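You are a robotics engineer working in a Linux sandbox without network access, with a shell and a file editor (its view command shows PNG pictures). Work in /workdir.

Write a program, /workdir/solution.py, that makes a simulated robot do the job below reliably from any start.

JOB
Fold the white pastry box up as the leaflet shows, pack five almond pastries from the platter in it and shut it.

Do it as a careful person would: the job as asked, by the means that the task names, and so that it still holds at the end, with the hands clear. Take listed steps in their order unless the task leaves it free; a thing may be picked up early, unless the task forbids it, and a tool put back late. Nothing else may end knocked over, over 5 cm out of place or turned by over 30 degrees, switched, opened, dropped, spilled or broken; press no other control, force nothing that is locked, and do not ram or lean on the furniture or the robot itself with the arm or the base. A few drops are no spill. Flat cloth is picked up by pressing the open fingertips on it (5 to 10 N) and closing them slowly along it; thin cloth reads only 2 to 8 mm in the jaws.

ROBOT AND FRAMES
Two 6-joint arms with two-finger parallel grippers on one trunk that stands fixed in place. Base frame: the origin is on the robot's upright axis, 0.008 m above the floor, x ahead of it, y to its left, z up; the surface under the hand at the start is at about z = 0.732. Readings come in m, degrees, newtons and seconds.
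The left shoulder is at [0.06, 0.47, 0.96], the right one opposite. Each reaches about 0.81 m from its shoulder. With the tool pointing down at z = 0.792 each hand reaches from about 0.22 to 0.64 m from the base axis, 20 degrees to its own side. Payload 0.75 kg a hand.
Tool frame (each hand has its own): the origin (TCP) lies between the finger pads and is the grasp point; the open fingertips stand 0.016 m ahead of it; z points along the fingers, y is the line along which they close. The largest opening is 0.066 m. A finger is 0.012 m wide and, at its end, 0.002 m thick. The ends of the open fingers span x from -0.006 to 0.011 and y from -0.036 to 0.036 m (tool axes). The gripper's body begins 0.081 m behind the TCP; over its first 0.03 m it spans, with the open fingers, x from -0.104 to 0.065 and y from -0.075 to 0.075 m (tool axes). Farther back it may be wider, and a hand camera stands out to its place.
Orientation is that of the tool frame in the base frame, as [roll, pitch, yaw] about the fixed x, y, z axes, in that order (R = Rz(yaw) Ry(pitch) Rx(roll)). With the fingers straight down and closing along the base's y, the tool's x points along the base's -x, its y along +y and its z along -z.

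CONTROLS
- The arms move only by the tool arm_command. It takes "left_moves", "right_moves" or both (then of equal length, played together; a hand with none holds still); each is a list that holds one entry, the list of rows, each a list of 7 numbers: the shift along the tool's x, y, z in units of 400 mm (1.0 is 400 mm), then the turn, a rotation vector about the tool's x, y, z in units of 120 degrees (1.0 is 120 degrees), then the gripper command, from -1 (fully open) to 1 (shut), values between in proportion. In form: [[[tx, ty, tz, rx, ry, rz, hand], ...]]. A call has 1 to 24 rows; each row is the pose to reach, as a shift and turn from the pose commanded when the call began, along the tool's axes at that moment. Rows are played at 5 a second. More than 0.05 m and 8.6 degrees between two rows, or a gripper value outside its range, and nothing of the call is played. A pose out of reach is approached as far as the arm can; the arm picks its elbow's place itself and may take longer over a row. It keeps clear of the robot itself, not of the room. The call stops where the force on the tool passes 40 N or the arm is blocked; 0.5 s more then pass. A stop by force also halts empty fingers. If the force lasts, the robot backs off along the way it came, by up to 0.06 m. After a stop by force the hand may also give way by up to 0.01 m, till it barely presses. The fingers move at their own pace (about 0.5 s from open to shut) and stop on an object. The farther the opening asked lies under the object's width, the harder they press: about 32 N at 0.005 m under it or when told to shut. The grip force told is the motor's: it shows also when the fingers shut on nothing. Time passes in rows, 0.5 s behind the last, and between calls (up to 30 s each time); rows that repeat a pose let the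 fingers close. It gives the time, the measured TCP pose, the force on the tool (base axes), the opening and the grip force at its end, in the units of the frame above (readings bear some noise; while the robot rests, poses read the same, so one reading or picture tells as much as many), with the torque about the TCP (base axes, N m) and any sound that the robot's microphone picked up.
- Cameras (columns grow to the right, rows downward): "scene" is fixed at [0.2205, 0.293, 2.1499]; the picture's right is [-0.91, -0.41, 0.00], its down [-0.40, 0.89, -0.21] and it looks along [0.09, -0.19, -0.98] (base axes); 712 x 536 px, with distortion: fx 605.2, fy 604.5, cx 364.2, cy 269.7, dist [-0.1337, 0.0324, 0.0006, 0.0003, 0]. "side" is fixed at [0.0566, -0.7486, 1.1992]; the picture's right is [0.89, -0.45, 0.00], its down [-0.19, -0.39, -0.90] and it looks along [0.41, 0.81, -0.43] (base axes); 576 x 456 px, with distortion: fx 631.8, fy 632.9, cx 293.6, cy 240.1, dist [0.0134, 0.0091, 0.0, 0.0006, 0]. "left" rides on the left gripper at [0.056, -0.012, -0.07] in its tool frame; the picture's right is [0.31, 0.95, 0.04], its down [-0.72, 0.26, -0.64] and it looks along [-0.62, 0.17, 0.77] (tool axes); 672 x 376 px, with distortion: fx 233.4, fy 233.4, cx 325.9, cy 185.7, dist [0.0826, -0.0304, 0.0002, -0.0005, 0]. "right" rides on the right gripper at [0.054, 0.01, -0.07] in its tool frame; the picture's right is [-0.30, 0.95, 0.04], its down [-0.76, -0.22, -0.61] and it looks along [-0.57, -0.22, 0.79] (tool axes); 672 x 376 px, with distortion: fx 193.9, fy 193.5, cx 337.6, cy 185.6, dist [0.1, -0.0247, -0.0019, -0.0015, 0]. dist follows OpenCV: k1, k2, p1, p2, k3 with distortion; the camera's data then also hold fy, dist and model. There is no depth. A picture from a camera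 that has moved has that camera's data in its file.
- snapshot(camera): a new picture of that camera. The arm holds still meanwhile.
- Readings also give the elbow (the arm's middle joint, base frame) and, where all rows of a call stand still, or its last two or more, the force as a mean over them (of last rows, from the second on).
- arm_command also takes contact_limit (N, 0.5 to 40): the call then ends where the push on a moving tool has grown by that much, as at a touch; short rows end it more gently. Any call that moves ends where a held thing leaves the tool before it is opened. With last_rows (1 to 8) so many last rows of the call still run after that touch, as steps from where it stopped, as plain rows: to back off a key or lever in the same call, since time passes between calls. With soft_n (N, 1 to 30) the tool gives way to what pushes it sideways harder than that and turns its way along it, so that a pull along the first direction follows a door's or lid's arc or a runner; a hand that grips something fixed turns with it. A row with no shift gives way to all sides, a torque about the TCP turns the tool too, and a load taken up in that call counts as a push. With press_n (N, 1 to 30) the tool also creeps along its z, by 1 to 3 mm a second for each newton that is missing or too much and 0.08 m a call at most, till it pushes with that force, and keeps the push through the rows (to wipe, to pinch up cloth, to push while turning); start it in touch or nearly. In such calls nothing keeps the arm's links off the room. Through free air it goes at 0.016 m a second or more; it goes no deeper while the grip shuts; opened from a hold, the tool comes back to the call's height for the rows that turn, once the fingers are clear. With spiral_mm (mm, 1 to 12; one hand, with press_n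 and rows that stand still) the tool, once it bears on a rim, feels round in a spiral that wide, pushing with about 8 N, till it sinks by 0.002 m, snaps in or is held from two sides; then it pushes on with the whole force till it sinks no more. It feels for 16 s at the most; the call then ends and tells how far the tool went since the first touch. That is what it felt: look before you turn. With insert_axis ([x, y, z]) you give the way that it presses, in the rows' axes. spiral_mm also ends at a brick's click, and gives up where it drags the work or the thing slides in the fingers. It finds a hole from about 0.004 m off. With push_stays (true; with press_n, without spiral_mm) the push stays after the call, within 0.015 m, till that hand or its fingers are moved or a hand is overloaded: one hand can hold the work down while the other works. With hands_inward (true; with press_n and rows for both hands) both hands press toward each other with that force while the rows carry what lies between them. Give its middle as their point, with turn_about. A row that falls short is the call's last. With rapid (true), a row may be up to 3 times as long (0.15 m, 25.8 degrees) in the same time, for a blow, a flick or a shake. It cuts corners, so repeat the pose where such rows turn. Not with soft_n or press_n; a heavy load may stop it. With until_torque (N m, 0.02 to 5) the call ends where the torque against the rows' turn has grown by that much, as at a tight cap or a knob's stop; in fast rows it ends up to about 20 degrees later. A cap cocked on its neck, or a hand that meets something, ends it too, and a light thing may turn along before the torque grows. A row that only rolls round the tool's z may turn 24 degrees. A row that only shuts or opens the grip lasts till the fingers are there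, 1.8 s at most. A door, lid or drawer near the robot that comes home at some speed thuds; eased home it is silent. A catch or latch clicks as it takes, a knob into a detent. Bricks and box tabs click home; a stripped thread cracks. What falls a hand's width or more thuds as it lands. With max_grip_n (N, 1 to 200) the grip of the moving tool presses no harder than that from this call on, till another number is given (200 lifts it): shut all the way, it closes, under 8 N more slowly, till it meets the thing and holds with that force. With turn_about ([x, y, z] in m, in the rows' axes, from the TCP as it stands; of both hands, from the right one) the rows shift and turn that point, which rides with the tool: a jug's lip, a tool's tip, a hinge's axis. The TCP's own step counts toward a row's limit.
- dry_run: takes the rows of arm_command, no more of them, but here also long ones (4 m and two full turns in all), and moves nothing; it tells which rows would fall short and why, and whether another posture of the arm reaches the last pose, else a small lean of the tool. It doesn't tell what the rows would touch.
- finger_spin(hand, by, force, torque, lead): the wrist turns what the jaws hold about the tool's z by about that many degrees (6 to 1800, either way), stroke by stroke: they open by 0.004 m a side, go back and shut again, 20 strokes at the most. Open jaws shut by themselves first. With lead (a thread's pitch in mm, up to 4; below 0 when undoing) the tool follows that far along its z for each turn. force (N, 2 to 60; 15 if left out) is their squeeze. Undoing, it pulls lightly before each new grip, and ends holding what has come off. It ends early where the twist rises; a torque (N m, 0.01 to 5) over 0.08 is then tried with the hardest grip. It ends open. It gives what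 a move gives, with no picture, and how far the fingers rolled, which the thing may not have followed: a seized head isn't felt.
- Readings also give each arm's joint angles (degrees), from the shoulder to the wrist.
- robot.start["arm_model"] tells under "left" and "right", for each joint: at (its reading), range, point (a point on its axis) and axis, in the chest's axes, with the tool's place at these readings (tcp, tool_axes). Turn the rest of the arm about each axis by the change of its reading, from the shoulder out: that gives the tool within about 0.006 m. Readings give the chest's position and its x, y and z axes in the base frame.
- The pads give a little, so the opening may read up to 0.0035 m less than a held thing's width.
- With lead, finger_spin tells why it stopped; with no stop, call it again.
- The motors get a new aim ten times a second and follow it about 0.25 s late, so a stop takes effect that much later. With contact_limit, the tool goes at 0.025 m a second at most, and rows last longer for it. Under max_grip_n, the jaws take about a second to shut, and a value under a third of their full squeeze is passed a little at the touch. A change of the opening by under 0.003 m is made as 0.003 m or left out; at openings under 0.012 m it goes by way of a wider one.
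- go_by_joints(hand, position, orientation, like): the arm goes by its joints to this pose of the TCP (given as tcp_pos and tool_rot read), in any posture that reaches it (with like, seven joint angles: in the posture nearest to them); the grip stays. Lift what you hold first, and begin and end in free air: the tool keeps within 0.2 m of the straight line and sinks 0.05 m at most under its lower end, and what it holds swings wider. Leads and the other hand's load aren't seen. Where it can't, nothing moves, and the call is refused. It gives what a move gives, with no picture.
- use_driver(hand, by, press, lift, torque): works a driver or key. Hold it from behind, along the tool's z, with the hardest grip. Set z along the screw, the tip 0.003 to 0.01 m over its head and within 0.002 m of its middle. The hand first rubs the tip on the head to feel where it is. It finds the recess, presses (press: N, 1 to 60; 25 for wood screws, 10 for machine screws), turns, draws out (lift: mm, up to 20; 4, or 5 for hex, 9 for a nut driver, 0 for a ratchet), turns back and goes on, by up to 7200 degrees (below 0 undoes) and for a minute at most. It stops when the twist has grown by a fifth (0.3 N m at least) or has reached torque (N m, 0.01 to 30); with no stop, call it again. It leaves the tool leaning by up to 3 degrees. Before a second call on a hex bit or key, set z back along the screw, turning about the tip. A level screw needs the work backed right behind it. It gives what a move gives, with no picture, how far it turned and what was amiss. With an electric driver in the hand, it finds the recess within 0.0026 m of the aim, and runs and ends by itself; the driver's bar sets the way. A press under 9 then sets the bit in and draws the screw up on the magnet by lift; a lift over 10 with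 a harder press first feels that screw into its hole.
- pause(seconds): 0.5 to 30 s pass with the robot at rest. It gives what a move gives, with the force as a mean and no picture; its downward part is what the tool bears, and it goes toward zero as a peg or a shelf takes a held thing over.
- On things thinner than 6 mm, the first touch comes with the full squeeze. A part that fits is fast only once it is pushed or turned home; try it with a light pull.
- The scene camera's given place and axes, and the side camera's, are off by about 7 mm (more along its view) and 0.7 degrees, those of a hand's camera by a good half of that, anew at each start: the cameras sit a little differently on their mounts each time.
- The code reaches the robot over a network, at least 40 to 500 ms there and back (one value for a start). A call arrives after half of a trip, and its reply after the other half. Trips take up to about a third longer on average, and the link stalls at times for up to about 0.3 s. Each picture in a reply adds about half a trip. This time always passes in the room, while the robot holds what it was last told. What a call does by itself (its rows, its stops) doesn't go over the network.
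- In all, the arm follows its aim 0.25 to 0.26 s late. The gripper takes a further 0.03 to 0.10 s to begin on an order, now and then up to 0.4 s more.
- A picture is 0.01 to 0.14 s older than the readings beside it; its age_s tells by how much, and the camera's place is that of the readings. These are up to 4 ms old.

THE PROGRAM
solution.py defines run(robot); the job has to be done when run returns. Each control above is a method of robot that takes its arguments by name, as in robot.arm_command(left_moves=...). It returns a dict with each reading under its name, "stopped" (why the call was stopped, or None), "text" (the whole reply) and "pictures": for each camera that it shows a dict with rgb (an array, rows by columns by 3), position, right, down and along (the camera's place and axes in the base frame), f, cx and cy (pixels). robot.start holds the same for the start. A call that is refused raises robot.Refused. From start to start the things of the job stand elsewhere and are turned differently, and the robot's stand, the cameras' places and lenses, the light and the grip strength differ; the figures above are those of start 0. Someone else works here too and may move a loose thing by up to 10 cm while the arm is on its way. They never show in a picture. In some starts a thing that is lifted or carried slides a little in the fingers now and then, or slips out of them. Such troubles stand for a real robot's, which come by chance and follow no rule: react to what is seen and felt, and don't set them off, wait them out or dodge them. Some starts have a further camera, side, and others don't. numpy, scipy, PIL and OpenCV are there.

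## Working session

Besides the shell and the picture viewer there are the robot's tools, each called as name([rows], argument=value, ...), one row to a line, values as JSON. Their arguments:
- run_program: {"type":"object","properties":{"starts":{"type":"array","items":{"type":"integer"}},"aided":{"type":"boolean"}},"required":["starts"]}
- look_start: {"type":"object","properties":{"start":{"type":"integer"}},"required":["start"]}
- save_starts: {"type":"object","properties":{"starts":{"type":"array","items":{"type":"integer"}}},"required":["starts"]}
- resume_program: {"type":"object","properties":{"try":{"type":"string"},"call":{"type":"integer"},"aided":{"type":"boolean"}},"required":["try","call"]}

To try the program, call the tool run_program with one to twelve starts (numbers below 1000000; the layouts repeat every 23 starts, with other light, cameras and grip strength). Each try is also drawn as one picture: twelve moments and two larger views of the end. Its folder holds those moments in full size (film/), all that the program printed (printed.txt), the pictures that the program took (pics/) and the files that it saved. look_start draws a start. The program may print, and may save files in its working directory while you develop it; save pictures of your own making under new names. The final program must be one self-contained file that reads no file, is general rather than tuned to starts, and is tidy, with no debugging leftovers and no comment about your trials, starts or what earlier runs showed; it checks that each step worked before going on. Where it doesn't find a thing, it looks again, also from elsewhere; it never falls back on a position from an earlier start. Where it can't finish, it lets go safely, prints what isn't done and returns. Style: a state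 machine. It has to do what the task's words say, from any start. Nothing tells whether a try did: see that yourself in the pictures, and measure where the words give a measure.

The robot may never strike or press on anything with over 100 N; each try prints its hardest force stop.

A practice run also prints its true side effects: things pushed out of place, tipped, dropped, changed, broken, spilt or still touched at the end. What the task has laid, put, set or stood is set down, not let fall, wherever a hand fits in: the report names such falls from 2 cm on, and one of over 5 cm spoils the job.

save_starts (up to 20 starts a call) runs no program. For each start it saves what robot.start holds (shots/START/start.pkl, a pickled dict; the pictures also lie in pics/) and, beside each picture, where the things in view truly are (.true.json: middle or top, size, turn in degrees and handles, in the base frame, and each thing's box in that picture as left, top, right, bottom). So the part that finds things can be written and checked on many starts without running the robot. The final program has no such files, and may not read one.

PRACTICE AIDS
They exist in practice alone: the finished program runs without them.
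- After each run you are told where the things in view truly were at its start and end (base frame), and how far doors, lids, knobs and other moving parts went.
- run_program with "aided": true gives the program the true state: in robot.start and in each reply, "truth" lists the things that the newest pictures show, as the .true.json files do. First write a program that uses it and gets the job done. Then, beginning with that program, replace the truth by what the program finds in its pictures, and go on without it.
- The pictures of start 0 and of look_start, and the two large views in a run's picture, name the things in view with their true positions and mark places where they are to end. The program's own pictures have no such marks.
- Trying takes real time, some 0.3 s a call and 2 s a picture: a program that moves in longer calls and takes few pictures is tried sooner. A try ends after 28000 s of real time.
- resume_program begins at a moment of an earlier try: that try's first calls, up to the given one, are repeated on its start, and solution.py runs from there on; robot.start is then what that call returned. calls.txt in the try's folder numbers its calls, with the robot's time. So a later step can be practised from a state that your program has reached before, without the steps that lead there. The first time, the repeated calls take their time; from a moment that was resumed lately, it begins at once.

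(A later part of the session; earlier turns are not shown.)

```bash
cd /workdir; cat src/base.py src/kin.py src/arm.py
```

```text
import collections
import contextlib
import enum
import itertools
import re

import numpy as np
import cv2
from scipy import ndimage, optimize
from scipy.spatial.transform import Rotation

HANDS = ("left", "right")
TIP = 0.016
OPEN = 0.066
UP = np.array([0.0, 0.0, 1.0])
DOWN = np.diag([-1.0, 1.0, -1.0])


def vec(*a):
    return np.array(a, float)


def unit(v):
    return v / np.linalg.norm(v)


def turn(axis, degrees):
    x, y, z = unit(np.asarray(axis, float))
    K, a = np.array([[0, -z, y], [z, 0, -x], [-y, x, 0]]), np.radians(degrees)[..., None, None]
    return np.eye(3) + np.sin(a) * K + (1 - np.cos(a)) * K @ K


def rotvec(R):
    return Rotation.from_matrix(R).as_rotvec(degrees=True)


def yaw_of(T):
    return np.degrees(np.arctan2(T[1, 0], T[0, 0]))


def frame(R=np.eye(3), p=(0, 0, 0)):
    T = np.zeros((*R.shape[:-2], 4, 4))
    T[..., :3, :3], T[..., :3, 3], T[..., 3, 3] = R, p, 1
    return T


def inv(T):
    return frame(T[:3, :3].T, -T[:3, :3].T @ T[:3, 3])


def apply(T, P):
    return np.asarray(P, float) @ T[:3, :3].T + T[:3, 3]


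def about(point, axis, degrees):
    R = turn(axis, degrees)
    return frame(R, np.asarray(point) - R @ np.asarray(point))


def shift(*p):
    return frame(p=np.ravel(p))


def blend(A, B, t):
    R = A[:3, :3] @ Rotation.from_rotvec(t * rotvec(A[:3, :3].T @ B[:3, :3]), degrees=True).as_matrix()
    return frame(R, (1 - t) * A[:3, 3] + t * B[:3, 3])


def tool_axes(z, y):
    z = unit(np.asarray(z, float))
    y = unit(y - z * np.dot(y, z))
    return np.column_stack([np.cross(y, z), y, z])


def sin(degrees):
    return np.sin(np.radians(degrees))


def cos(degrees):
    return np.cos(np.radians(degrees))


def motion(x):
    """A turn (rotation vector, degrees) and a shift (mm) as a frame."""
    return frame(Rotation.from_rotvec(x[:3], degrees=True).as_matrix(), np.asarray(x[3:]) / 1000)


def amounts(T):
    return np.r_[rotvec(T[:3, :3]), 1000 * T[:3, 3]]


class Chain:
    """Kinematics of one arm; poses are those of the point between the fingertips."""

    USED = [0, 1, 3, 4, 5, 6]

    def __init__(self, model, chest):
        self.at = np.array(model["at"])[self.USED]
        self.range = np.array(model["range"])[self.USED]
        points = apply(chest, model["point"])[self.USED]
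        axes = (np.array(model["axis"]) @ chest[:3, :3].T)[self.USED]
        R = Rotation.from_matrix(np.array(model["tool_axes"]).T).as_matrix()
        tip = chest @ frame(R, model["tcp"]) @ shift(0, 0, TIP)
        undo, self.points, self.axes = np.eye(4), [], []
        for point, axis, angle in zip(points, axes, self.at):
            self.points.append(apply(undo, point))
            self.axes.append(np.round(undo[:3, :3] @ axis))
            undo = undo @ about(point, axis, -angle)
        self.shoulder = points[1]
        upper = self.points[2] - self.points[1]
        self.upper, self.bend = np.linalg.norm(upper), np.arctan2(upper[0], upper[2])
        self.fore = np.linalg.norm(points[4] - points[2])
        self.hand = np.linalg.norm(tip[:3, 3] - points[4])
        self.home = frame(np.round((undo @ tip)[:3, :3]), (undo @ tip)[:3, 3])

    def links(self, q):
        """How each link has moved from the zero posture, for one posture or many."""
        T, out = np.eye(4), []
        for point, axis, angle in zip(self.points, self.axes, np.transpose(q)):
            T = T @ about(point, axis, angle)
            out.append(T)
        return out

    def forward(self, q):
        return self.links(q)[-1] @ self.home

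    def jacobian(self, q):
        links = self.links(q)
        tip = (links[-1] @ self.home)[:3, 3]
        axes = np.array([T[:3, :3] @ a for T, a in zip(links, self.axes)])
        points = np.array([apply(T, p) for T, p in zip(links, self.points)])
        return np.vstack([np.cross(axes, tip - points).T, axes.T])

    def weight(self, q):
        """Rough torque of gravity on the shoulder and the elbow."""
        links = self.links(q)
        elbow, wrist = apply(links[2], self.points[2]), apply(links[4], self.points[4])
        masses = ((0.8, (self.shoulder + 2 * elbow) / 3), (0.73, (elbow + wrist) / 2),
                  (0.8, apply(links[-1] @ self.home, [0, 0, -0.12])))
        out = links[0][:3, 0]
        return [9.81 * sum(m * (p - joint) @ out for m, p in masses[k:])
                for k, joint in enumerate((self.shoulder, elbow))]

    def inverse(self, T, near=None):
        """Joint angles for a pose, elbow up, or None if it is out of reach."""
        d = T[:3, 3] - self.hand * T[:3, 2] - self.shoulder
        a, b, c = self.upper, self.fore, np.linalg.norm(d)
        if not abs(a - b) < c < a + b:
            return None
        lean = np.arctan2(np.hypot(d[0], d[1]), d[2]) - np.arccos((a * a + c * c - b * b) / (2 * a * c))
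        elbow = np.pi - np.arccos((a * a + b * b - c * c) / (2 * a * b))
        q = np.degrees([np.arctan2(d[1], d[0]) * self.axes[0][2], lean - self.bend, elbow + self.bend])
        M = (turn(self.axes[0], q[0]) @ turn(self.axes[1], q[1] + q[2])).T @ T[:3, :3] @ self.home[:3, :3].T
        roll, spin = np.arctan2(M[1, 2], M[0, 2]), np.arctan2(M[2, 1], -M[2, 0])
        roll, pitch, spin = np.degrees([roll, np.arccos(np.clip(M[2, 2], -1, 1)), spin])
        signs = vec(self.axes[3][2], 1, self.axes[5][2])
        options = [np.r_[q, (signs * w + 180) % 360 - 180]
                   for w in ((roll, pitch, spin), (roll + 180, -pitch, spin + 180))]
        if near is None:
            return options[0]
        return min(options, key=lambda o: np.abs(o - near).max())




class Trouble(Exception):
    """A step did not work out."""


class Arm:
    """One arm: its calibration, its last command, its last reading, and the postures that the robot has barred."""

    STIFFNESS = vec(3.0, 4.0, 3.5, 2.0, 2.5, 0.5)
    HAND = vec([3, 3, -8, 8], [3, -3, -8, 8], [1, 9, -34, 14], [1, -9, -34, 14], [0, 13, -66, 21], [0, -13, -66, 21],
               [0, -57, -114, 28], [0, -25, -117, 30], [0, 25, -117, 30], [0, 57, -114, 28], [55, 0, -94, 22],
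               [-86, 0, -128, 33], [-48, 0, -138, 22], [0, 0, -150, 36], [0, 0, -190, 32]) / 1000

    def __init__(self, name, start):
        self.name = name
        self.chain = Chain(start["arm_model"][name], frame(np.array(start["chest axes"]).T, start["chest position"]))
        self.offset, self.grasp, self.barred = np.zeros(6), np.eye(4), []
        self.read(start)
        self.mount = self.told_mount = inv(self.chain.forward(self.q)) @ View(start["pictures"][name]).pose
        self.aim_gap = self.gap
        self.assume(self.q)

    def read(self, reply):
        R = Rotation.from_euler("xyz", reply[self.name + "_tool_rot"], degrees=True).as_matrix()
        angles = np.array(reply[self.name + "_joint angles"])[Chain.USED]
        q = self.chain.inverse(frame(R, reply[self.name + "_tcp_pos"]) @ shift(0, 0, TIP), angles)
        self.q = angles if q is None or np.abs(q - angles).max() > 1.5 else q
        self.gap = reply[self.name + "_finger_gap"]
        self.grip = reply[self.name + "_finger_force"]
        self.force = np.array(reply[self.name + "_ft_force"])

    def assume(self, q):
        """Take q as what the motors are now told."""
        self.told, self.wanted = q.copy(), self.q.copy()
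        self.slack, self.trim = np.full(6, 0.5), np.zeros(6)
        self.aim, self.aim_push = self.tips, np.zeros(3)

    @property
    def pose(self):
        return self.chain.forward(self.q + self.offset)

    @property
    def tips(self):
        """The frame that the steps are planned in: between the fingertips, y closing, z going in."""
        return self.pose @ inv(self.grasp)

    def tcp(self, q):
        """The tool's pose as the robot itself reckons it."""
        return self.chain.forward(q) @ shift(0, 0, -TIP)

    def angles(self, T):
        q = self.chain.inverse(T)
        return None if q is None else q - self.offset

    def margin(self, q):
        """Degrees to the nearest joint limit or to a stretched elbow or wrist; negative out of reach."""
        if q is None:
            return -90.0
        return min((q - self.chain.range[:, 0]).min(), (self.chain.range[:, 1] - q).min(), q[4] - 8, q[2] - 22)

    def is_barred(self, postures):
        return any((np.abs(postures - q).max(1) < 5).any() for q in self.barred)

    def balls(self, q, gap):
        """Balls (x, y, z, radius) that fill out the fingers (the first six), the hand and the forearm."""
        links = self.chain.links(np.asarray(q) + self.offset)
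        hand = self.HAND + np.outer([1, -1] * 3 + [0] * (len(self.HAND) - 6), (0, gap / 2, 0, 0))
        parts = ((links[5] @ self.chain.home, hand),
                 (links[2], np.c_[np.linspace(self.chain.points[2], self.chain.points[4], 6), [0.045] * 6]))
        centres = np.concatenate([P[:, :3] @ T[..., :3, :3].swapaxes(-1, -2) + T[..., None, :3, 3] for T, P in parts], -2)
        radii = np.concatenate([P[:, 3:] for _, P in parts])
        return np.concatenate([centres, np.broadcast_to(radii, (*centres.shape[:-1], 1))], -1)

    def lag(self, q):
        """How far friction leaves each joint off its command, going up and going down."""
        shoulder, elbow = self.chain.weight(q)
        return (vec(-0.15, 0.2, 0.25 * elbow - 0.85, -0.3, -0.3, -0.3),
                vec(0.15, 0.25 * shoulder + 0.55, 0.3 * elbow - 0.1, 0.3, 0.3, 0.3))

    def command(self, T, push):
        """Motor angles that bring the tool to T with the given push, allowing for friction."""
        q = self.angles(T @ self.grasp)
        if self.margin(q) < -4 or np.abs(q - self.wanted).max() > 90:
            self.assume(self.told)
            raise Trouble(f"a pose is out of the {self.name} arm's reach")
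        self.slack = np.clip(self.slack - (q - self.wanted) / 0.12, 0, 1)
        rising, falling = self.lag(q)
        self.wanted, self.aim, self.aim_push = q, T, push
        load = self.chain.jacobian(q)[:3].T @ push / self.STIFFNESS
        slack = 0.5 + (self.slack - 0.5) * np.interp(-push[2], (0, 10), (1.0, 0.45))
        q = q - rising - slack * (falling - rising) + load + self.trim
        return np.clip(q, self.chain.range[:, 0] + 0.5, self.chain.range[:, 1] - 0.5)


class Path:
    """Steps (pose, finger gap, push) for one arm, five a second."""

    def __init__(self, arm):
        self.arm, self.steps = arm, []

    @property
    def end(self):
        return self.steps[-1] if self.steps else (self.arm.aim, self.arm.aim_gap, self.arm.aim_push)

    def to(self, T=None, gap=None, push=None, step=0.035, degrees=7.0, rows=1):
        A, gap0, push0 = self.end
        T, gap = A if T is None else T, gap0 if gap is None else gap
        push = push0 if push is None else np.asarray(push, float) * np.ones(3)
        rows = int(np.ceil(max(rows, np.linalg.norm(T[:3, 3] - A[:3, 3]) / step,
                               np.linalg.norm(rotvec(A[:3, :3].T @ T[:3, :3])) / degrees)))
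        for t in np.arange(1, rows + 1) / rows:
            self.steps.append((blend(A, T, t), gap0 + t * (gap - gap0), push0 + t * (push - push0)))
        return self


class Rig:
    """Both arms and the cameras."""

    def __init__(self, robot):
        self.robot = robot
        self.left, self.right = self.arms = [Arm(name, robot.start) for name in HANDS]
        self.heard = ""

    def take(self, reply):
        for arm in self.arms:
            arm.read(reply)
        self.heard += " ".join(line for line in reply["text"].split("\n") if line.startswith("heard"))
        return reply

    def rows(self, arm, goals):
        """Rows that take the arm through these motor angles and finger gaps."""
        home, rows = inv(arm.tcp(arm.told)), []
        for goal in goals:
            D = home @ arm.tcp(goal[:6])
            rows.append([*(D[:3, 3] / 0.4).tolist(), *(rotvec(D[:3, :3]) / 120).tolist(),
                         float(np.clip(1 - 2 * goal[6] / OPEN, -1, 1))])
        arm.told, arm.aim_gap = goals[-1, :6], goals[-1, 6]
        return [rows]

    def filled(self, arms, goals):
        """The goals, with more between those that are over a row apart."""
        out = [np.array([np.r_[arm.told, arm.aim_gap] for arm in arms])]
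        for goal in goals:
            steps = [amounts(inv(arm.tcp(a[:6])) @ arm.tcp(b[:6])) for arm, a, b in zip(arms, out[-1], goal)]
            parts = max(max(np.linalg.norm(step[:3]) / 7.8, np.linalg.norm(step[3:]) / 46) for step in steps)
            out.extend(np.linspace(out[-1], goal, int(parts) + 2)[1:])
        return np.array(out[1:])

    def play(self, *paths, **options):
        """Play the paths together, and go on where what is between the fingers gives way."""
        arms, count = [path.arm for path in paths], max(len(path.steps) for path in paths)
        steps = zip(*(path.steps + [path.end] * (count - len(path.steps)) for path in paths))
        goals = np.array([[np.r_[arm.command(T, push), gap] for arm, (T, gap, push) in zip(arms, step)] for step in steps])
        while len(goals):
            goals, done = self.filled(arms, goals), 24
            moves = {arm.name + "_moves": self.rows(arm, goals[:done, k]) for k, arm in enumerate(arms)}
            try:
                reply = self.take(self.robot.arm_command(**moves, **options))
                amiss = "an arm fell short of its aim" if "out of reach" in reply["text"] else reply["stopped"]
            except self.robot.Refused as refusal:
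                amiss = str(refusal)
            if amiss and "left the tool" in amiss:
                row = re.search(r"in row (\d+)", amiss)
                done = int(row.group(1)) if row else done
                for arm in arms:
                    arm.told = arm.q
            elif amiss:
                for arm in arms:
                    arm.assume(arm.q)
                    arm.barred += [arm.q] * ("fell short" in amiss)
                raise Trouble(amiss)
            goals = goals[done:]

    def jump(self, arm, q, halvings=2):
        """Go straight to these joint angles, which also makes the command known exactly."""
        told = q - np.where(q > arm.q, *arm.lag(q))
        tcp = arm.tcp(told)
        try:
            reply = self.take(self.robot.go_by_joints(
                hand=arm.name, position=tcp[:3, 3].tolist(), like=np.insert(told, 2, 0).tolist(),
                orientation=Rotation.from_matrix(tcp[:3, :3]).as_euler("xyz", degrees=True).tolist()))
        except self.robot.Refused as refusal:
            arm.barred.append(q)
            if not halvings:
                raise Trouble(str(refusal))
            for part in ((arm.q + q) / 2, q):
                self.jump(arm, part, halvings - 1)
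            arm.barred.pop()
            return
        arm.assume(arm.q if reply["stopped"] else told)
        if reply["stopped"]:
            raise Trouble(str(reply["stopped"]))
```

```bash
cd /workdir; cat src/box.py src/room.py
```

```text
PASTRIES = 5
CARD = 0.003
HALF = CARD / 2
FOOT = (0, -0.0931, -HALF)
LOCKED = {"front": 90, "rim": 90, "inner": 90, "near front ear": 90, "far front ear": 90}
SPRUNG = {"front": 52, "rim": 53, "inner": 57}


def mirrored(half):
    return half + [(-x, y) for x, y in half[::-1]]


def blank():
    """The die-cut blank: name -> (parent, hinge point, outward direction, outline), flat, in mm.

    x runs from the near side to the far side, y from the front wall to the lid.
    """
    parts = {
        "floor": (None, (0, 0), (0, 1), mirrored([(111.5, -91.6), (111.5, 91.6)])),
        "front": ("floor", (0, -91.6), (0, -1), mirrored([(111.5, -140.8), (111.5, -91.6)])),
        "rim": ("front", (0, -140.8), (0, -1), mirrored([(109.2, -147.5), (109.2, -140.8)])),
        "inner": ("rim", (0, -147.5), (0, -1),
                  mirrored([(45, -195.1), (45, -198.2), (78, -198.2), (78, -195.1), (106.4, -195.1), (108.9, -147.5)])),
        "back": ("floor", (0, 91.6), (0, 1), mirrored([(111.5, 91.6), (111.5, 140.8)])),
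        "lid": ("back", (0, 140.8), (0, 1), mirrored([(107.5, 140.8), (107.5, 314)])),
        "flap": ("lid", (0, 314), (0, 1), mirrored([(102.7, 314), (91, 355.3)])),
    }
    for side, s in (("near", -1), ("far", 1)):
        for name, parent, hinge, out, outline in (
                ("side", "floor", (111.5, 0), (1, 0), [(111.5, -88.2), (161.1, -88.2), (161.1, 88.2), (111.5, 88.2)]),
                ("front ear", side + " side", (136.8, -88.2), (0, -1),
                 [(113.8, -148.6), (149, -148.6), (159.2, -130), (159.2, -88.2), (113.8, -88.2)]),
                ("back ear", side + " side", (136.8, 88.2), (0, 1),
                 [(113.8, 88.2), (159.2, 88.2), (159.2, 126), (149, 144.4), (113.8, 144.4)]),
                ("wing", "lid", (106.6, 227.5), (1, 0),
                 [(106.6, 146), (118, 149.5), (128, 158), (138.2, 171.9), (148.5, 191.2), (148.5, 291.7), (106.6, 307.8)])):
            parts[f"{side} {name}"] = (parent, (s * hinge[0], hinge[1]), (s * out[0], out[1]),
                                       [(s * x, y) for x, y in outline][::s])
    return parts


def straddle(H, inner, tilt, gap, along=0.0):
    """Fingers across a crease H: the inner fingertip at (y, z) = inner, the closing line raised by tilt."""
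    y, z = vec(0, cos(tilt), sin(tilt)), vec(0, sin(tilt), -cos(tilt))
    return H @ frame(tool_axes(z, y), vec(along, *inner) + y * gap / 2)


class Panel:
    """A stiff part of the blank. Its frame: x along its crease, y across the panel, z to the box's inside."""

    def __init__(self, parent, hinge, out, outline):
        self.parent = parent
        self.flat = frame(tool_axes(UP, vec(*out, 0)), vec(*hinge, 0) / 1000)
        self.outline = apply(inv(self.flat), np.c_[outline, np.zeros(len(outline))] / 1000)
        self.length = self.outline[:, 1].max()
        self.middle = self.outline[self.outline[:, 1] > self.length - 0.001, 0].mean()
        marks, ways = [], []
        for a, b in zip(self.outline, np.roll(self.outline, -1, 0)):
            count = int(np.linalg.norm(b - a) / 0.004)
            marks.extend(np.linspace(a, b, count + 1)[1:-1])
            ways.extend([unit(b - a)] * (count - 1))
        self.marks, self.ways = np.array(marks), np.array(ways)


PANELS = {name: Panel(*data) for name, data in blank().items()}


class Box:
    """Where the box's floor is and how far each crease is bent."""

    LINKS = [(list(PANELS).index(panel.parent), inv(PANELS[panel.parent].flat) @ panel.flat)
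             for panel in PANELS.values() if panel.parent]

    def __init__(self, pose, angles=None):
        self.pose = pose
        self.angles = {name: 0.0 for name in PANELS} | (angles or {})

    def frames(self):
        frames = frame(turn((1, 0, 0), list(self.angles.values())))
        frames[0] = self.pose
        for k, (parent, link) in enumerate(self.LINKS, 1):
            frames[k] = frames[parent] @ link @ frames[k]
        return frames

    def panel(self, name):
        return self.frames()[list(PANELS).index(name)]

    def crease(self, name):
        """The frame that the panel would have if its own crease were flat."""
        return self.bent({name: 0}).panel(name)

    def astride(self, name, height, along=0.0):
        """Fingers astride a standing panel, their tips `height` from its crease."""
        angle = self.angles[name]
        return straddle(self.crease(name), (height * cos(angle), height * sin(angle)), angle - 90, 0, along)

    @property
    def locked(self):
        return self.angles["front"] + self.angles["rim"] + self.angles["inner"] > 255

    @property
    def tipped(self):
        return self.pose[2, 1] > 0.05

    @property
    def standing_sides(self):
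        return [name for name in ("near side", "far side") if self.angles[name] > 55]

    def bent(self, angles):
        return Box(self.pose, self.angles | angles)

    def faces(self, eye):
        """For each panel, the frame of the face that is seen from the eye."""
        frames = self.frames()
        frames[:, :3, 3] += HALF * frames[:, :3, 2] * np.sign(((eye - frames[:, :3, 3]) * frames[:, :3, 2]).sum(1))[:, None]
        return dict(zip(PANELS, frames))

    def drawing(self, eye):
        """The (label, corners) of the faces seen from the eye, hindmost first."""
        faces = [(k, apply(T, PANELS[name].outline)) for k, (name, T) in enumerate(self.faces(eye).items(), 1)]
        return sorted(faces, key=lambda face: face[1][:, 2].mean() - 0.1 * np.linalg.norm(face[1].mean(0) - eye))

    def blocks(self):
        return [block(T, panel.outline.min(0), panel.outline.max(0)) for T, panel in zip(self.frames(), PANELS.values())]

    def rim(self):
        """Points along the edges of all panels."""
        return np.vstack([apply(T, np.linspace(panel.outline, np.roll(panel.outline, 1, 0), 8).reshape(-1, 3))
                          for T, panel in zip(self.frames(), PANELS.values())])


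class Pastry:
    """A pastry's frame: x along it, z up, in its middle."""

    LENGTH, WIDTH, HEIGHT = 0.099, 0.0345, 0.0235
    HALF = vec(LENGTH, WIDTH, HEIGHT) / 2
    WAYS = np.array([unit(way) for way in itertools.product((-1, -0.1, 0.1, 1), repeat=3)])

    def __init__(self, pose):
        self.pose = pose

    def skin(self):
        """Points on the rounded corners."""
        return apply(self.pose, np.sign(self.WAYS) * (self.HALF - 0.009) + 0.009 * self.WAYS)

    def hold(self, tilt, higher=0.0):
        """Fingers across the pastry, their tips close over what it lies on, or `higher` up toward its middle."""
        depth = max(0.0005, self.HEIGHT / 2 - 0.004 - higher - self.WIDTH / 2 * abs(sin(tilt))) / cos(tilt)
        return self.pose @ frame(turn((1, 0, 0), tilt) @ DOWN) @ shift(0, 0, depth)

    def rolled(self, angle):
        """The pastry rolled about its length and raised so that it rests on its edge."""
        rise = (self.WIDTH * abs(sin(angle)) - self.HEIGHT * (1 - cos(angle))) / 2
        return Pastry(self.pose @ frame(turn((1, 0, 0), angle), (0, 0, rise)))

    def lies_at(self, other):
        D = inv(other.pose) @ self.pose
        return abs(D[0, 3]) < 0.016 and abs(D[1, 3]) < 0.013 and abs(D[1, 0]) < sin(14)
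def block(pose, low, high):
    return inv(pose), np.asarray(low, float), np.asarray(high, float)


def clearance(balls, blocks):
    """Least distance between balls (x, y, z, radius) and blocks."""
    least = 1.0
    for undo, low, high in blocks:
        P = apply(undo, balls[:, :3])
        out = np.maximum(low - P, P - high)
        least = min(least, (np.linalg.norm(np.maximum(out, 0), axis=1) + np.minimum(out.max(1), 0) - balls[:, 3]).min())
    return least


def grasp(flip, lean):
    """The tool's pose in the frame of a step: turned over or not, and leaning about the closing line."""
    return (shift(0, 0, -0.0049 * abs(sin(lean))) @ frame(turn((0, 1, 0), lean) @ turn(UP, 180 * flip))
            @ shift(-0.0033, 0, 0))


def spaced(frames, density=1):
    """Frames along the way through the given ones, not far apart and not needlessly close."""
    def apart(A, B):
        return density * max(np.linalg.norm(B[:3, 3] - A[:3, 3]) / 0.04, np.linalg.norm(rotvec(A[:3, :3].T @ B[:3, :3])) / 14)

    out = [frames[0]]
    for B in frames[1:]:
        A, count = out[-1], int(apart(out[-1], B))
        if apart(A, B) > 0.45 or B is frames[-1]:
            out += [blend(A, B, t) for t in np.arange(1, count + 1) / (count + 1)] + [B]
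    return out


class Task:
    """The frames that a hand is to go through, led by one that lies `above` the first (a height or a vector).

    The tool may lean by up to `lean`, or by the angles listed there. The hand keeps off the box if that is `solid`.
    Meanwhile the other hand stands at the end of the task `partner`.
    """

    def __init__(self, arm, frames, gap, lean=0, above=0.06, solid=True, partner=None):
        self.arm, self.gap, self.solid, self.partner = arm, gap, solid, partner
        leans = sorted(range(-lean, lean + 1, 10) if np.isscalar(lean) else lean, key=abs)
        self.grasps = [(abs(lean) / 150, grasp(flip, lean)) for lean in leans for flip in (0, 1)]
        self.frames = [shift(above * UP if np.isscalar(above) else above) @ frames[0], *frames]
        self.samples = spaced(self.frames)

    def as_held(self):
        """The task, with the tool held as it is now."""
        self.grasps = [(0, self.arm.grasp)]
        return self


class Cramped(Trouble):
    """The box has to stand elsewhere for this step; the arguments tell how to drag it there."""


class Stuck(Trouble):
    """There is no place for the box where this step can be done."""


class Mover(Rig):
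    """Brings the hands to their work without touching anything on the way."""

    PARK = vec(-65, -10, 100, 0, 90, 0)
    BODY = [block(np.eye(4), (-0.3, -0.63, 0.775), (0.187, 0.63, 0.836))] + [
        block(shift(0.06, y, 0.83), (-0.1, -0.1, 0), (0.135, 0.1, 0.06)) for y in (-0.47, 0.47)]

    def __init__(self, robot):
        super().__init__(robot)
        self.box, self.backdrop, self.table, self.things, self.drags = None, None, 0.74, [], 0
        self.random = np.random.default_rng(0)

    def other(self, arm):
        return self.right if arm is self.left else self.left

    def ease(self, arm, postures, gap, blocks, fingers=False, beside=None):
        """How comfortable a run of postures is: 1 with ample room, below 0 if it can't be done.

        The fingers count against the blocks and the table only if `fingers` is set; `beside` is the other arm.
        """
        postures = np.array(postures)
        if np.abs(np.diff(postures, axis=0)).max(initial=0) > 70:
            return -9.0
        margin = min(arm.margin(q) for q in postures) / 10
        if margin < 0:
            return margin - 2
        balls = arm.balls(postures, gap)
        body, balls = balls[:, 0 if fingers else 6:].reshape(-1, 4), balls.reshape(-1, 4)
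        room = min(clearance(balls, self.BODY + self.things), (body[:, 2] - body[:, 3]).min() - self.table + 0.01,
                   clearance(body, blocks) + 0.01)
        if clearance(balls, self.BODY) < 0.045:
            room = min(room, clearance(arm.balls(postures - arm.offset, gap).reshape(-1, 4), self.BODY) - 0.004)
        if beside is not None:
            apart = np.linalg.norm(balls[:, None, :3] - beside[:, :3], axis=2) - balls[:, 3:] - beside[:, 3]
            room = min(room, apart.min() + 0.005)
        return min(1.0, margin, room / 0.015)

    def choose(self, task, move=np.eye(4), beside=None, least=-99.0):
        """The best way to hold the tool through a task, the box being moved by `move`: (worth, ease, grasp)."""
        arm, best = task.arm, (-99.0, -99.0, None)
        blocks = Box(move @ self.box.pose, self.box.angles).blocks() if task.solid else []
        if task.partner and beside is None:
            other, G = task.partner.arm, self.choose(task.partner, move)[2]
            if G is None:
                return best
            beside = other.balls(other.angles(move @ task.partner.frames[-1] @ G), task.partner.gap)
        for cost, G in task.grasps:
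            if best[0] > 1 - cost:
                break
            postures = list(itertools.takewhile(lambda q: q is not None and arm.margin(q) / 10 > least,
                                                (arm.angles(move @ F @ G) for F in task.samples)))
            if len(postures) == len(task.samples) and not arm.is_barred(postures):
                ease = self.ease(arm, postures, task.gap, blocks, beside=beside)
                worth = ease - cost - abs(postures[0][5] - arm.q[5]) / 4000
                best = max(best, (worth, ease, G), key=lambda option: option[0])
        return best

    def aside(self, arm):
        other = self.other(arm)
        return other.balls(other.q, other.gap)

    def travel(self, arm, goal):
        """Go to these joint angles, by a detour if the straight way is not free."""
        beside, gap, blocks = self.aside(arm), max(arm.gap, arm.aim_gap), self.box.blocks() if self.box else []

        def raised(q, up, back):
            T = arm.chain.forward(q + arm.offset)
            inward = unit((arm.chain.shoulder - T[:3, 3]) * (1, 1, 0))
            return arm.angles(shift(up * UP + back * inward) @ T)

        def ease(stops):
            if any(q is None for q in stops):
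                return -9.0
            way = [q for a, b in zip(stops, stops[1:]) for q in np.linspace(a, b, int(np.abs(b - a).max() / 1.5) + 3)]
            return self.ease(arm, way or stops, gap, blocks, True, beside)

        enough, ways = min(0.9, ease([arm.q]), ease([goal])) - 0.05, []
        for rise in [None] + [(up, back) for up in (0.05, 0.11, 0.18) for back in (0, 0.06)]:
            middle = [raised(q, *rise) for q in (arm.q, goal)] if rise else []
            for stops in [middle[:1], middle[1:], middle][:1 + len(middle)]:
                ways.append((ease([arm.q, *stops, goal]), stops))
                if ways[-1][0] >= enough:
                    break
            if ways[-1][0] >= enough:
                break
        worth, stops = max(ways, key=lambda way: way[0])
        if worth < min(0, enough):
            raise Trouble(f"the {arm.name} arm has no free way")
        for q in stops + [goal]:
            self.jump(arm, q)

    def park(self, *arms):
        for arm in arms:
            if np.abs(arm.q - self.PARK).max() > 8:
                self.travel(arm, self.PARK)

    def best_place(self, tasks, moving, place, low, high):
        """Search the poses `place(*x)` for one near x = 0 where these tasks are easy: the ease, and the poses that lead there.

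        `moving(poses)` is the task that takes the box along.
        """
        here, rim = self.box.pose, apply(inv(self.box.pose), self.box.rim())
        low_points = [apply(inv(here), F[:3, 3]) for task in tasks for F in task.samples if F[2, 3] < self.table + 0.05]
        feet = np.vstack([0.9 * PANELS["floor"].outline, *low_points])

        def spare(pose):
            return clearance(np.pad(apply(pose, rim), ((0, 0), (0, 1))), self.BODY + self.things)

        def way_to(pose):
            ends = [(*T[:2, 3], yaw_of(T)) for T in (here, pose)]
            stops = [*itertools.product(*zip(*ends)), *self.random.normal(np.mean(ends, 0), (0.04, 0.04, 15), (12, 3))]
            detours = [[frame(turn(UP, yaw - yaw_of(T)) @ T[:3, :3], (x, y, T[2, 3])) for T in (here, pose)] for x, y, yaw in stops]
            for way in [[pose]] + [[*detour, pose] for detour in detours]:
                if all(spare(F) > enough - 0.002 for F in spaced([here, *way], 3)) and self.choose(moving(way), least=0)[1] > 0:
                    return way

        enough, best = min(0.01, spare(here) - 0.001), (-9.0, -9.0, [], 0 * vec(*low))
        for count, scale, unless in ((500, None, 1), (2000, None, -1), (80, 0.15, 1), (60, 0.07, 1), (40, 0.03, 1)):
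            xs = self.random.uniform(low, high, (count * (best[0] < unless), len(low)))
            if scale:
                xs = best[3] + self.random.normal(0, scale, xs.shape) * (vec(*high) - low)
            for x in sorted(np.clip(xs, low, high), key=np.linalg.norm):
                cost, ease, pose = np.linalg.norm(x) / 400, 0.8, place(*x)
                if ease - cost < best[0] or not self.backdrop.bears(apply(pose, feet)[:, :2]).all() or spare(pose) < enough:
                    continue
                least = max(-0.7, best[0] + cost)
                for task in tasks:
                    if ease > least:
                        ease = min(ease, self.choose(task, pose @ inv(here), least=least)[1])
                worth = ease - cost - 2 * max(0, 0.3 - ease)
                way = ease > least and worth > best[0] and way_to(pose)
                if way:
                    best = worth, ease, way, x
        return best[1:3]

    def handles(self):
        """How the left hand might move the box: pinching a side wall or pressing on the floor."""
        box = self.box
        for name in box.standing_sides:
            along = apply(inv(box.crease(name)) @ box.pose, (0, 0.045 if box.angles["back"] < 15 else -0.04, 0))[0]
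            yield box.bent({name: 90}).astride(name, 0.032, along), name
        for u in (0, -0.05, 0.05):
            yield straddle(box.pose, (0.02, HALF), 0, 0.06, u), None

    def make_room(self, *tasks):
        """Make sure that the box stands where the hands can do these tasks."""
        def place(x, y, yaw):
            return shift(x / 1000, y / 1000, 0) @ self.box.pose @ frame(turn(UP, yaw / 4))

        def moving(poses):
            frames = [pose @ inv(self.box.pose) @ hold for pose in (self.box.pose, *poses)]
            return Task(self.left, frames, *((0.03, 20, 0.05) if side else (0.06, 30, 0.07)), False)

        now, options = min(self.choose(task)[1] for task in tasks), []
        for hold, side in self.handles() if now < (0.3 if self.drags < 2 else -0.1) else ():
            if self.choose(moving([]))[1] > 0.05 and all(worth < 0.45 for worth, _ in options):
                least, most = 4 * bool(side) * (vec(-25, 42) - yaw_of(self.box.pose))
                ease, way = self.best_place(tasks, moving, place, (-130, -280, least), (130, 200, most))
                if ease > max(-0.1, now + 0.4 * (now > -0.05)):
                    options.append((ease + 0.15 * bool(side), Cramped(moving(way), side, way[-1])))
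        if options:
            raise max(options, key=lambda option: option[0])[1]
        if now < -0.1:
            raise Stuck("there is no room for the hands")

    def approach(self, task, alone=True):
        """Bring the hand to the first frame of the task, held so that it can go through all of them."""
        arm, other = task.arm, self.other(task.arm)
        if alone:
            self.make_room(task)
        if not (task.partner or self.engaged(other)) and self.choose(task, beside=self.aside(arm) + (0, 0, 0, 0.04))[0] < self.choose(task)[0]:
            self.park(other)
        _, ease, G = self.choose(task, beside=self.aside(arm))
        if ease < -0.3:
            raise Trouble(f"the {arm.name} hand has no room")
        self.travel(arm, arm.angles(shift(0.004 * UP) @ task.frames[0] @ G))
        arm.grasp = G
        arm.aim = arm.tips
        return Path(arm).to(task.frames[0], task.gap).to().to()

    def withdraw(self, arm, gap=None, by=0.06):
        """Let go, take the load off and draw the fingers back."""
        back = unit(UP - arm.pose[:3, 2])
        path = Path(arm).to(gap=gap, push=0, rows=2).to()
        self.play(path.to(shift(0.008 * back) @ arm.aim, rows=2).to(shift(by * back) @ arm.aim, step=0.02))

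    def engaged(self, arm):
        """Whether the fingers are at the box or down at the table."""
        fingers = arm.balls(arm.q, arm.gap)[:6]
        return arm.pose[2, 3] < self.table + 0.045 or bool(self.box) and clearance(fingers, self.box.blocks()) < 0.008

    def let_go(self, *arms):
        """Open the hands a little and draw them back from whatever they are at."""
        for arm in arms:
            for by in (0.07, 0.04, 0.02):
                try:
                    if self.engaged(arm):
                        self.play(Path(arm).to(arm.tips, min(OPEN, arm.gap + 0.016), push=0, rows=3), max_grip_n=200)
                        self.withdraw(arm, by=by)
                except Trouble:
                    continue
```

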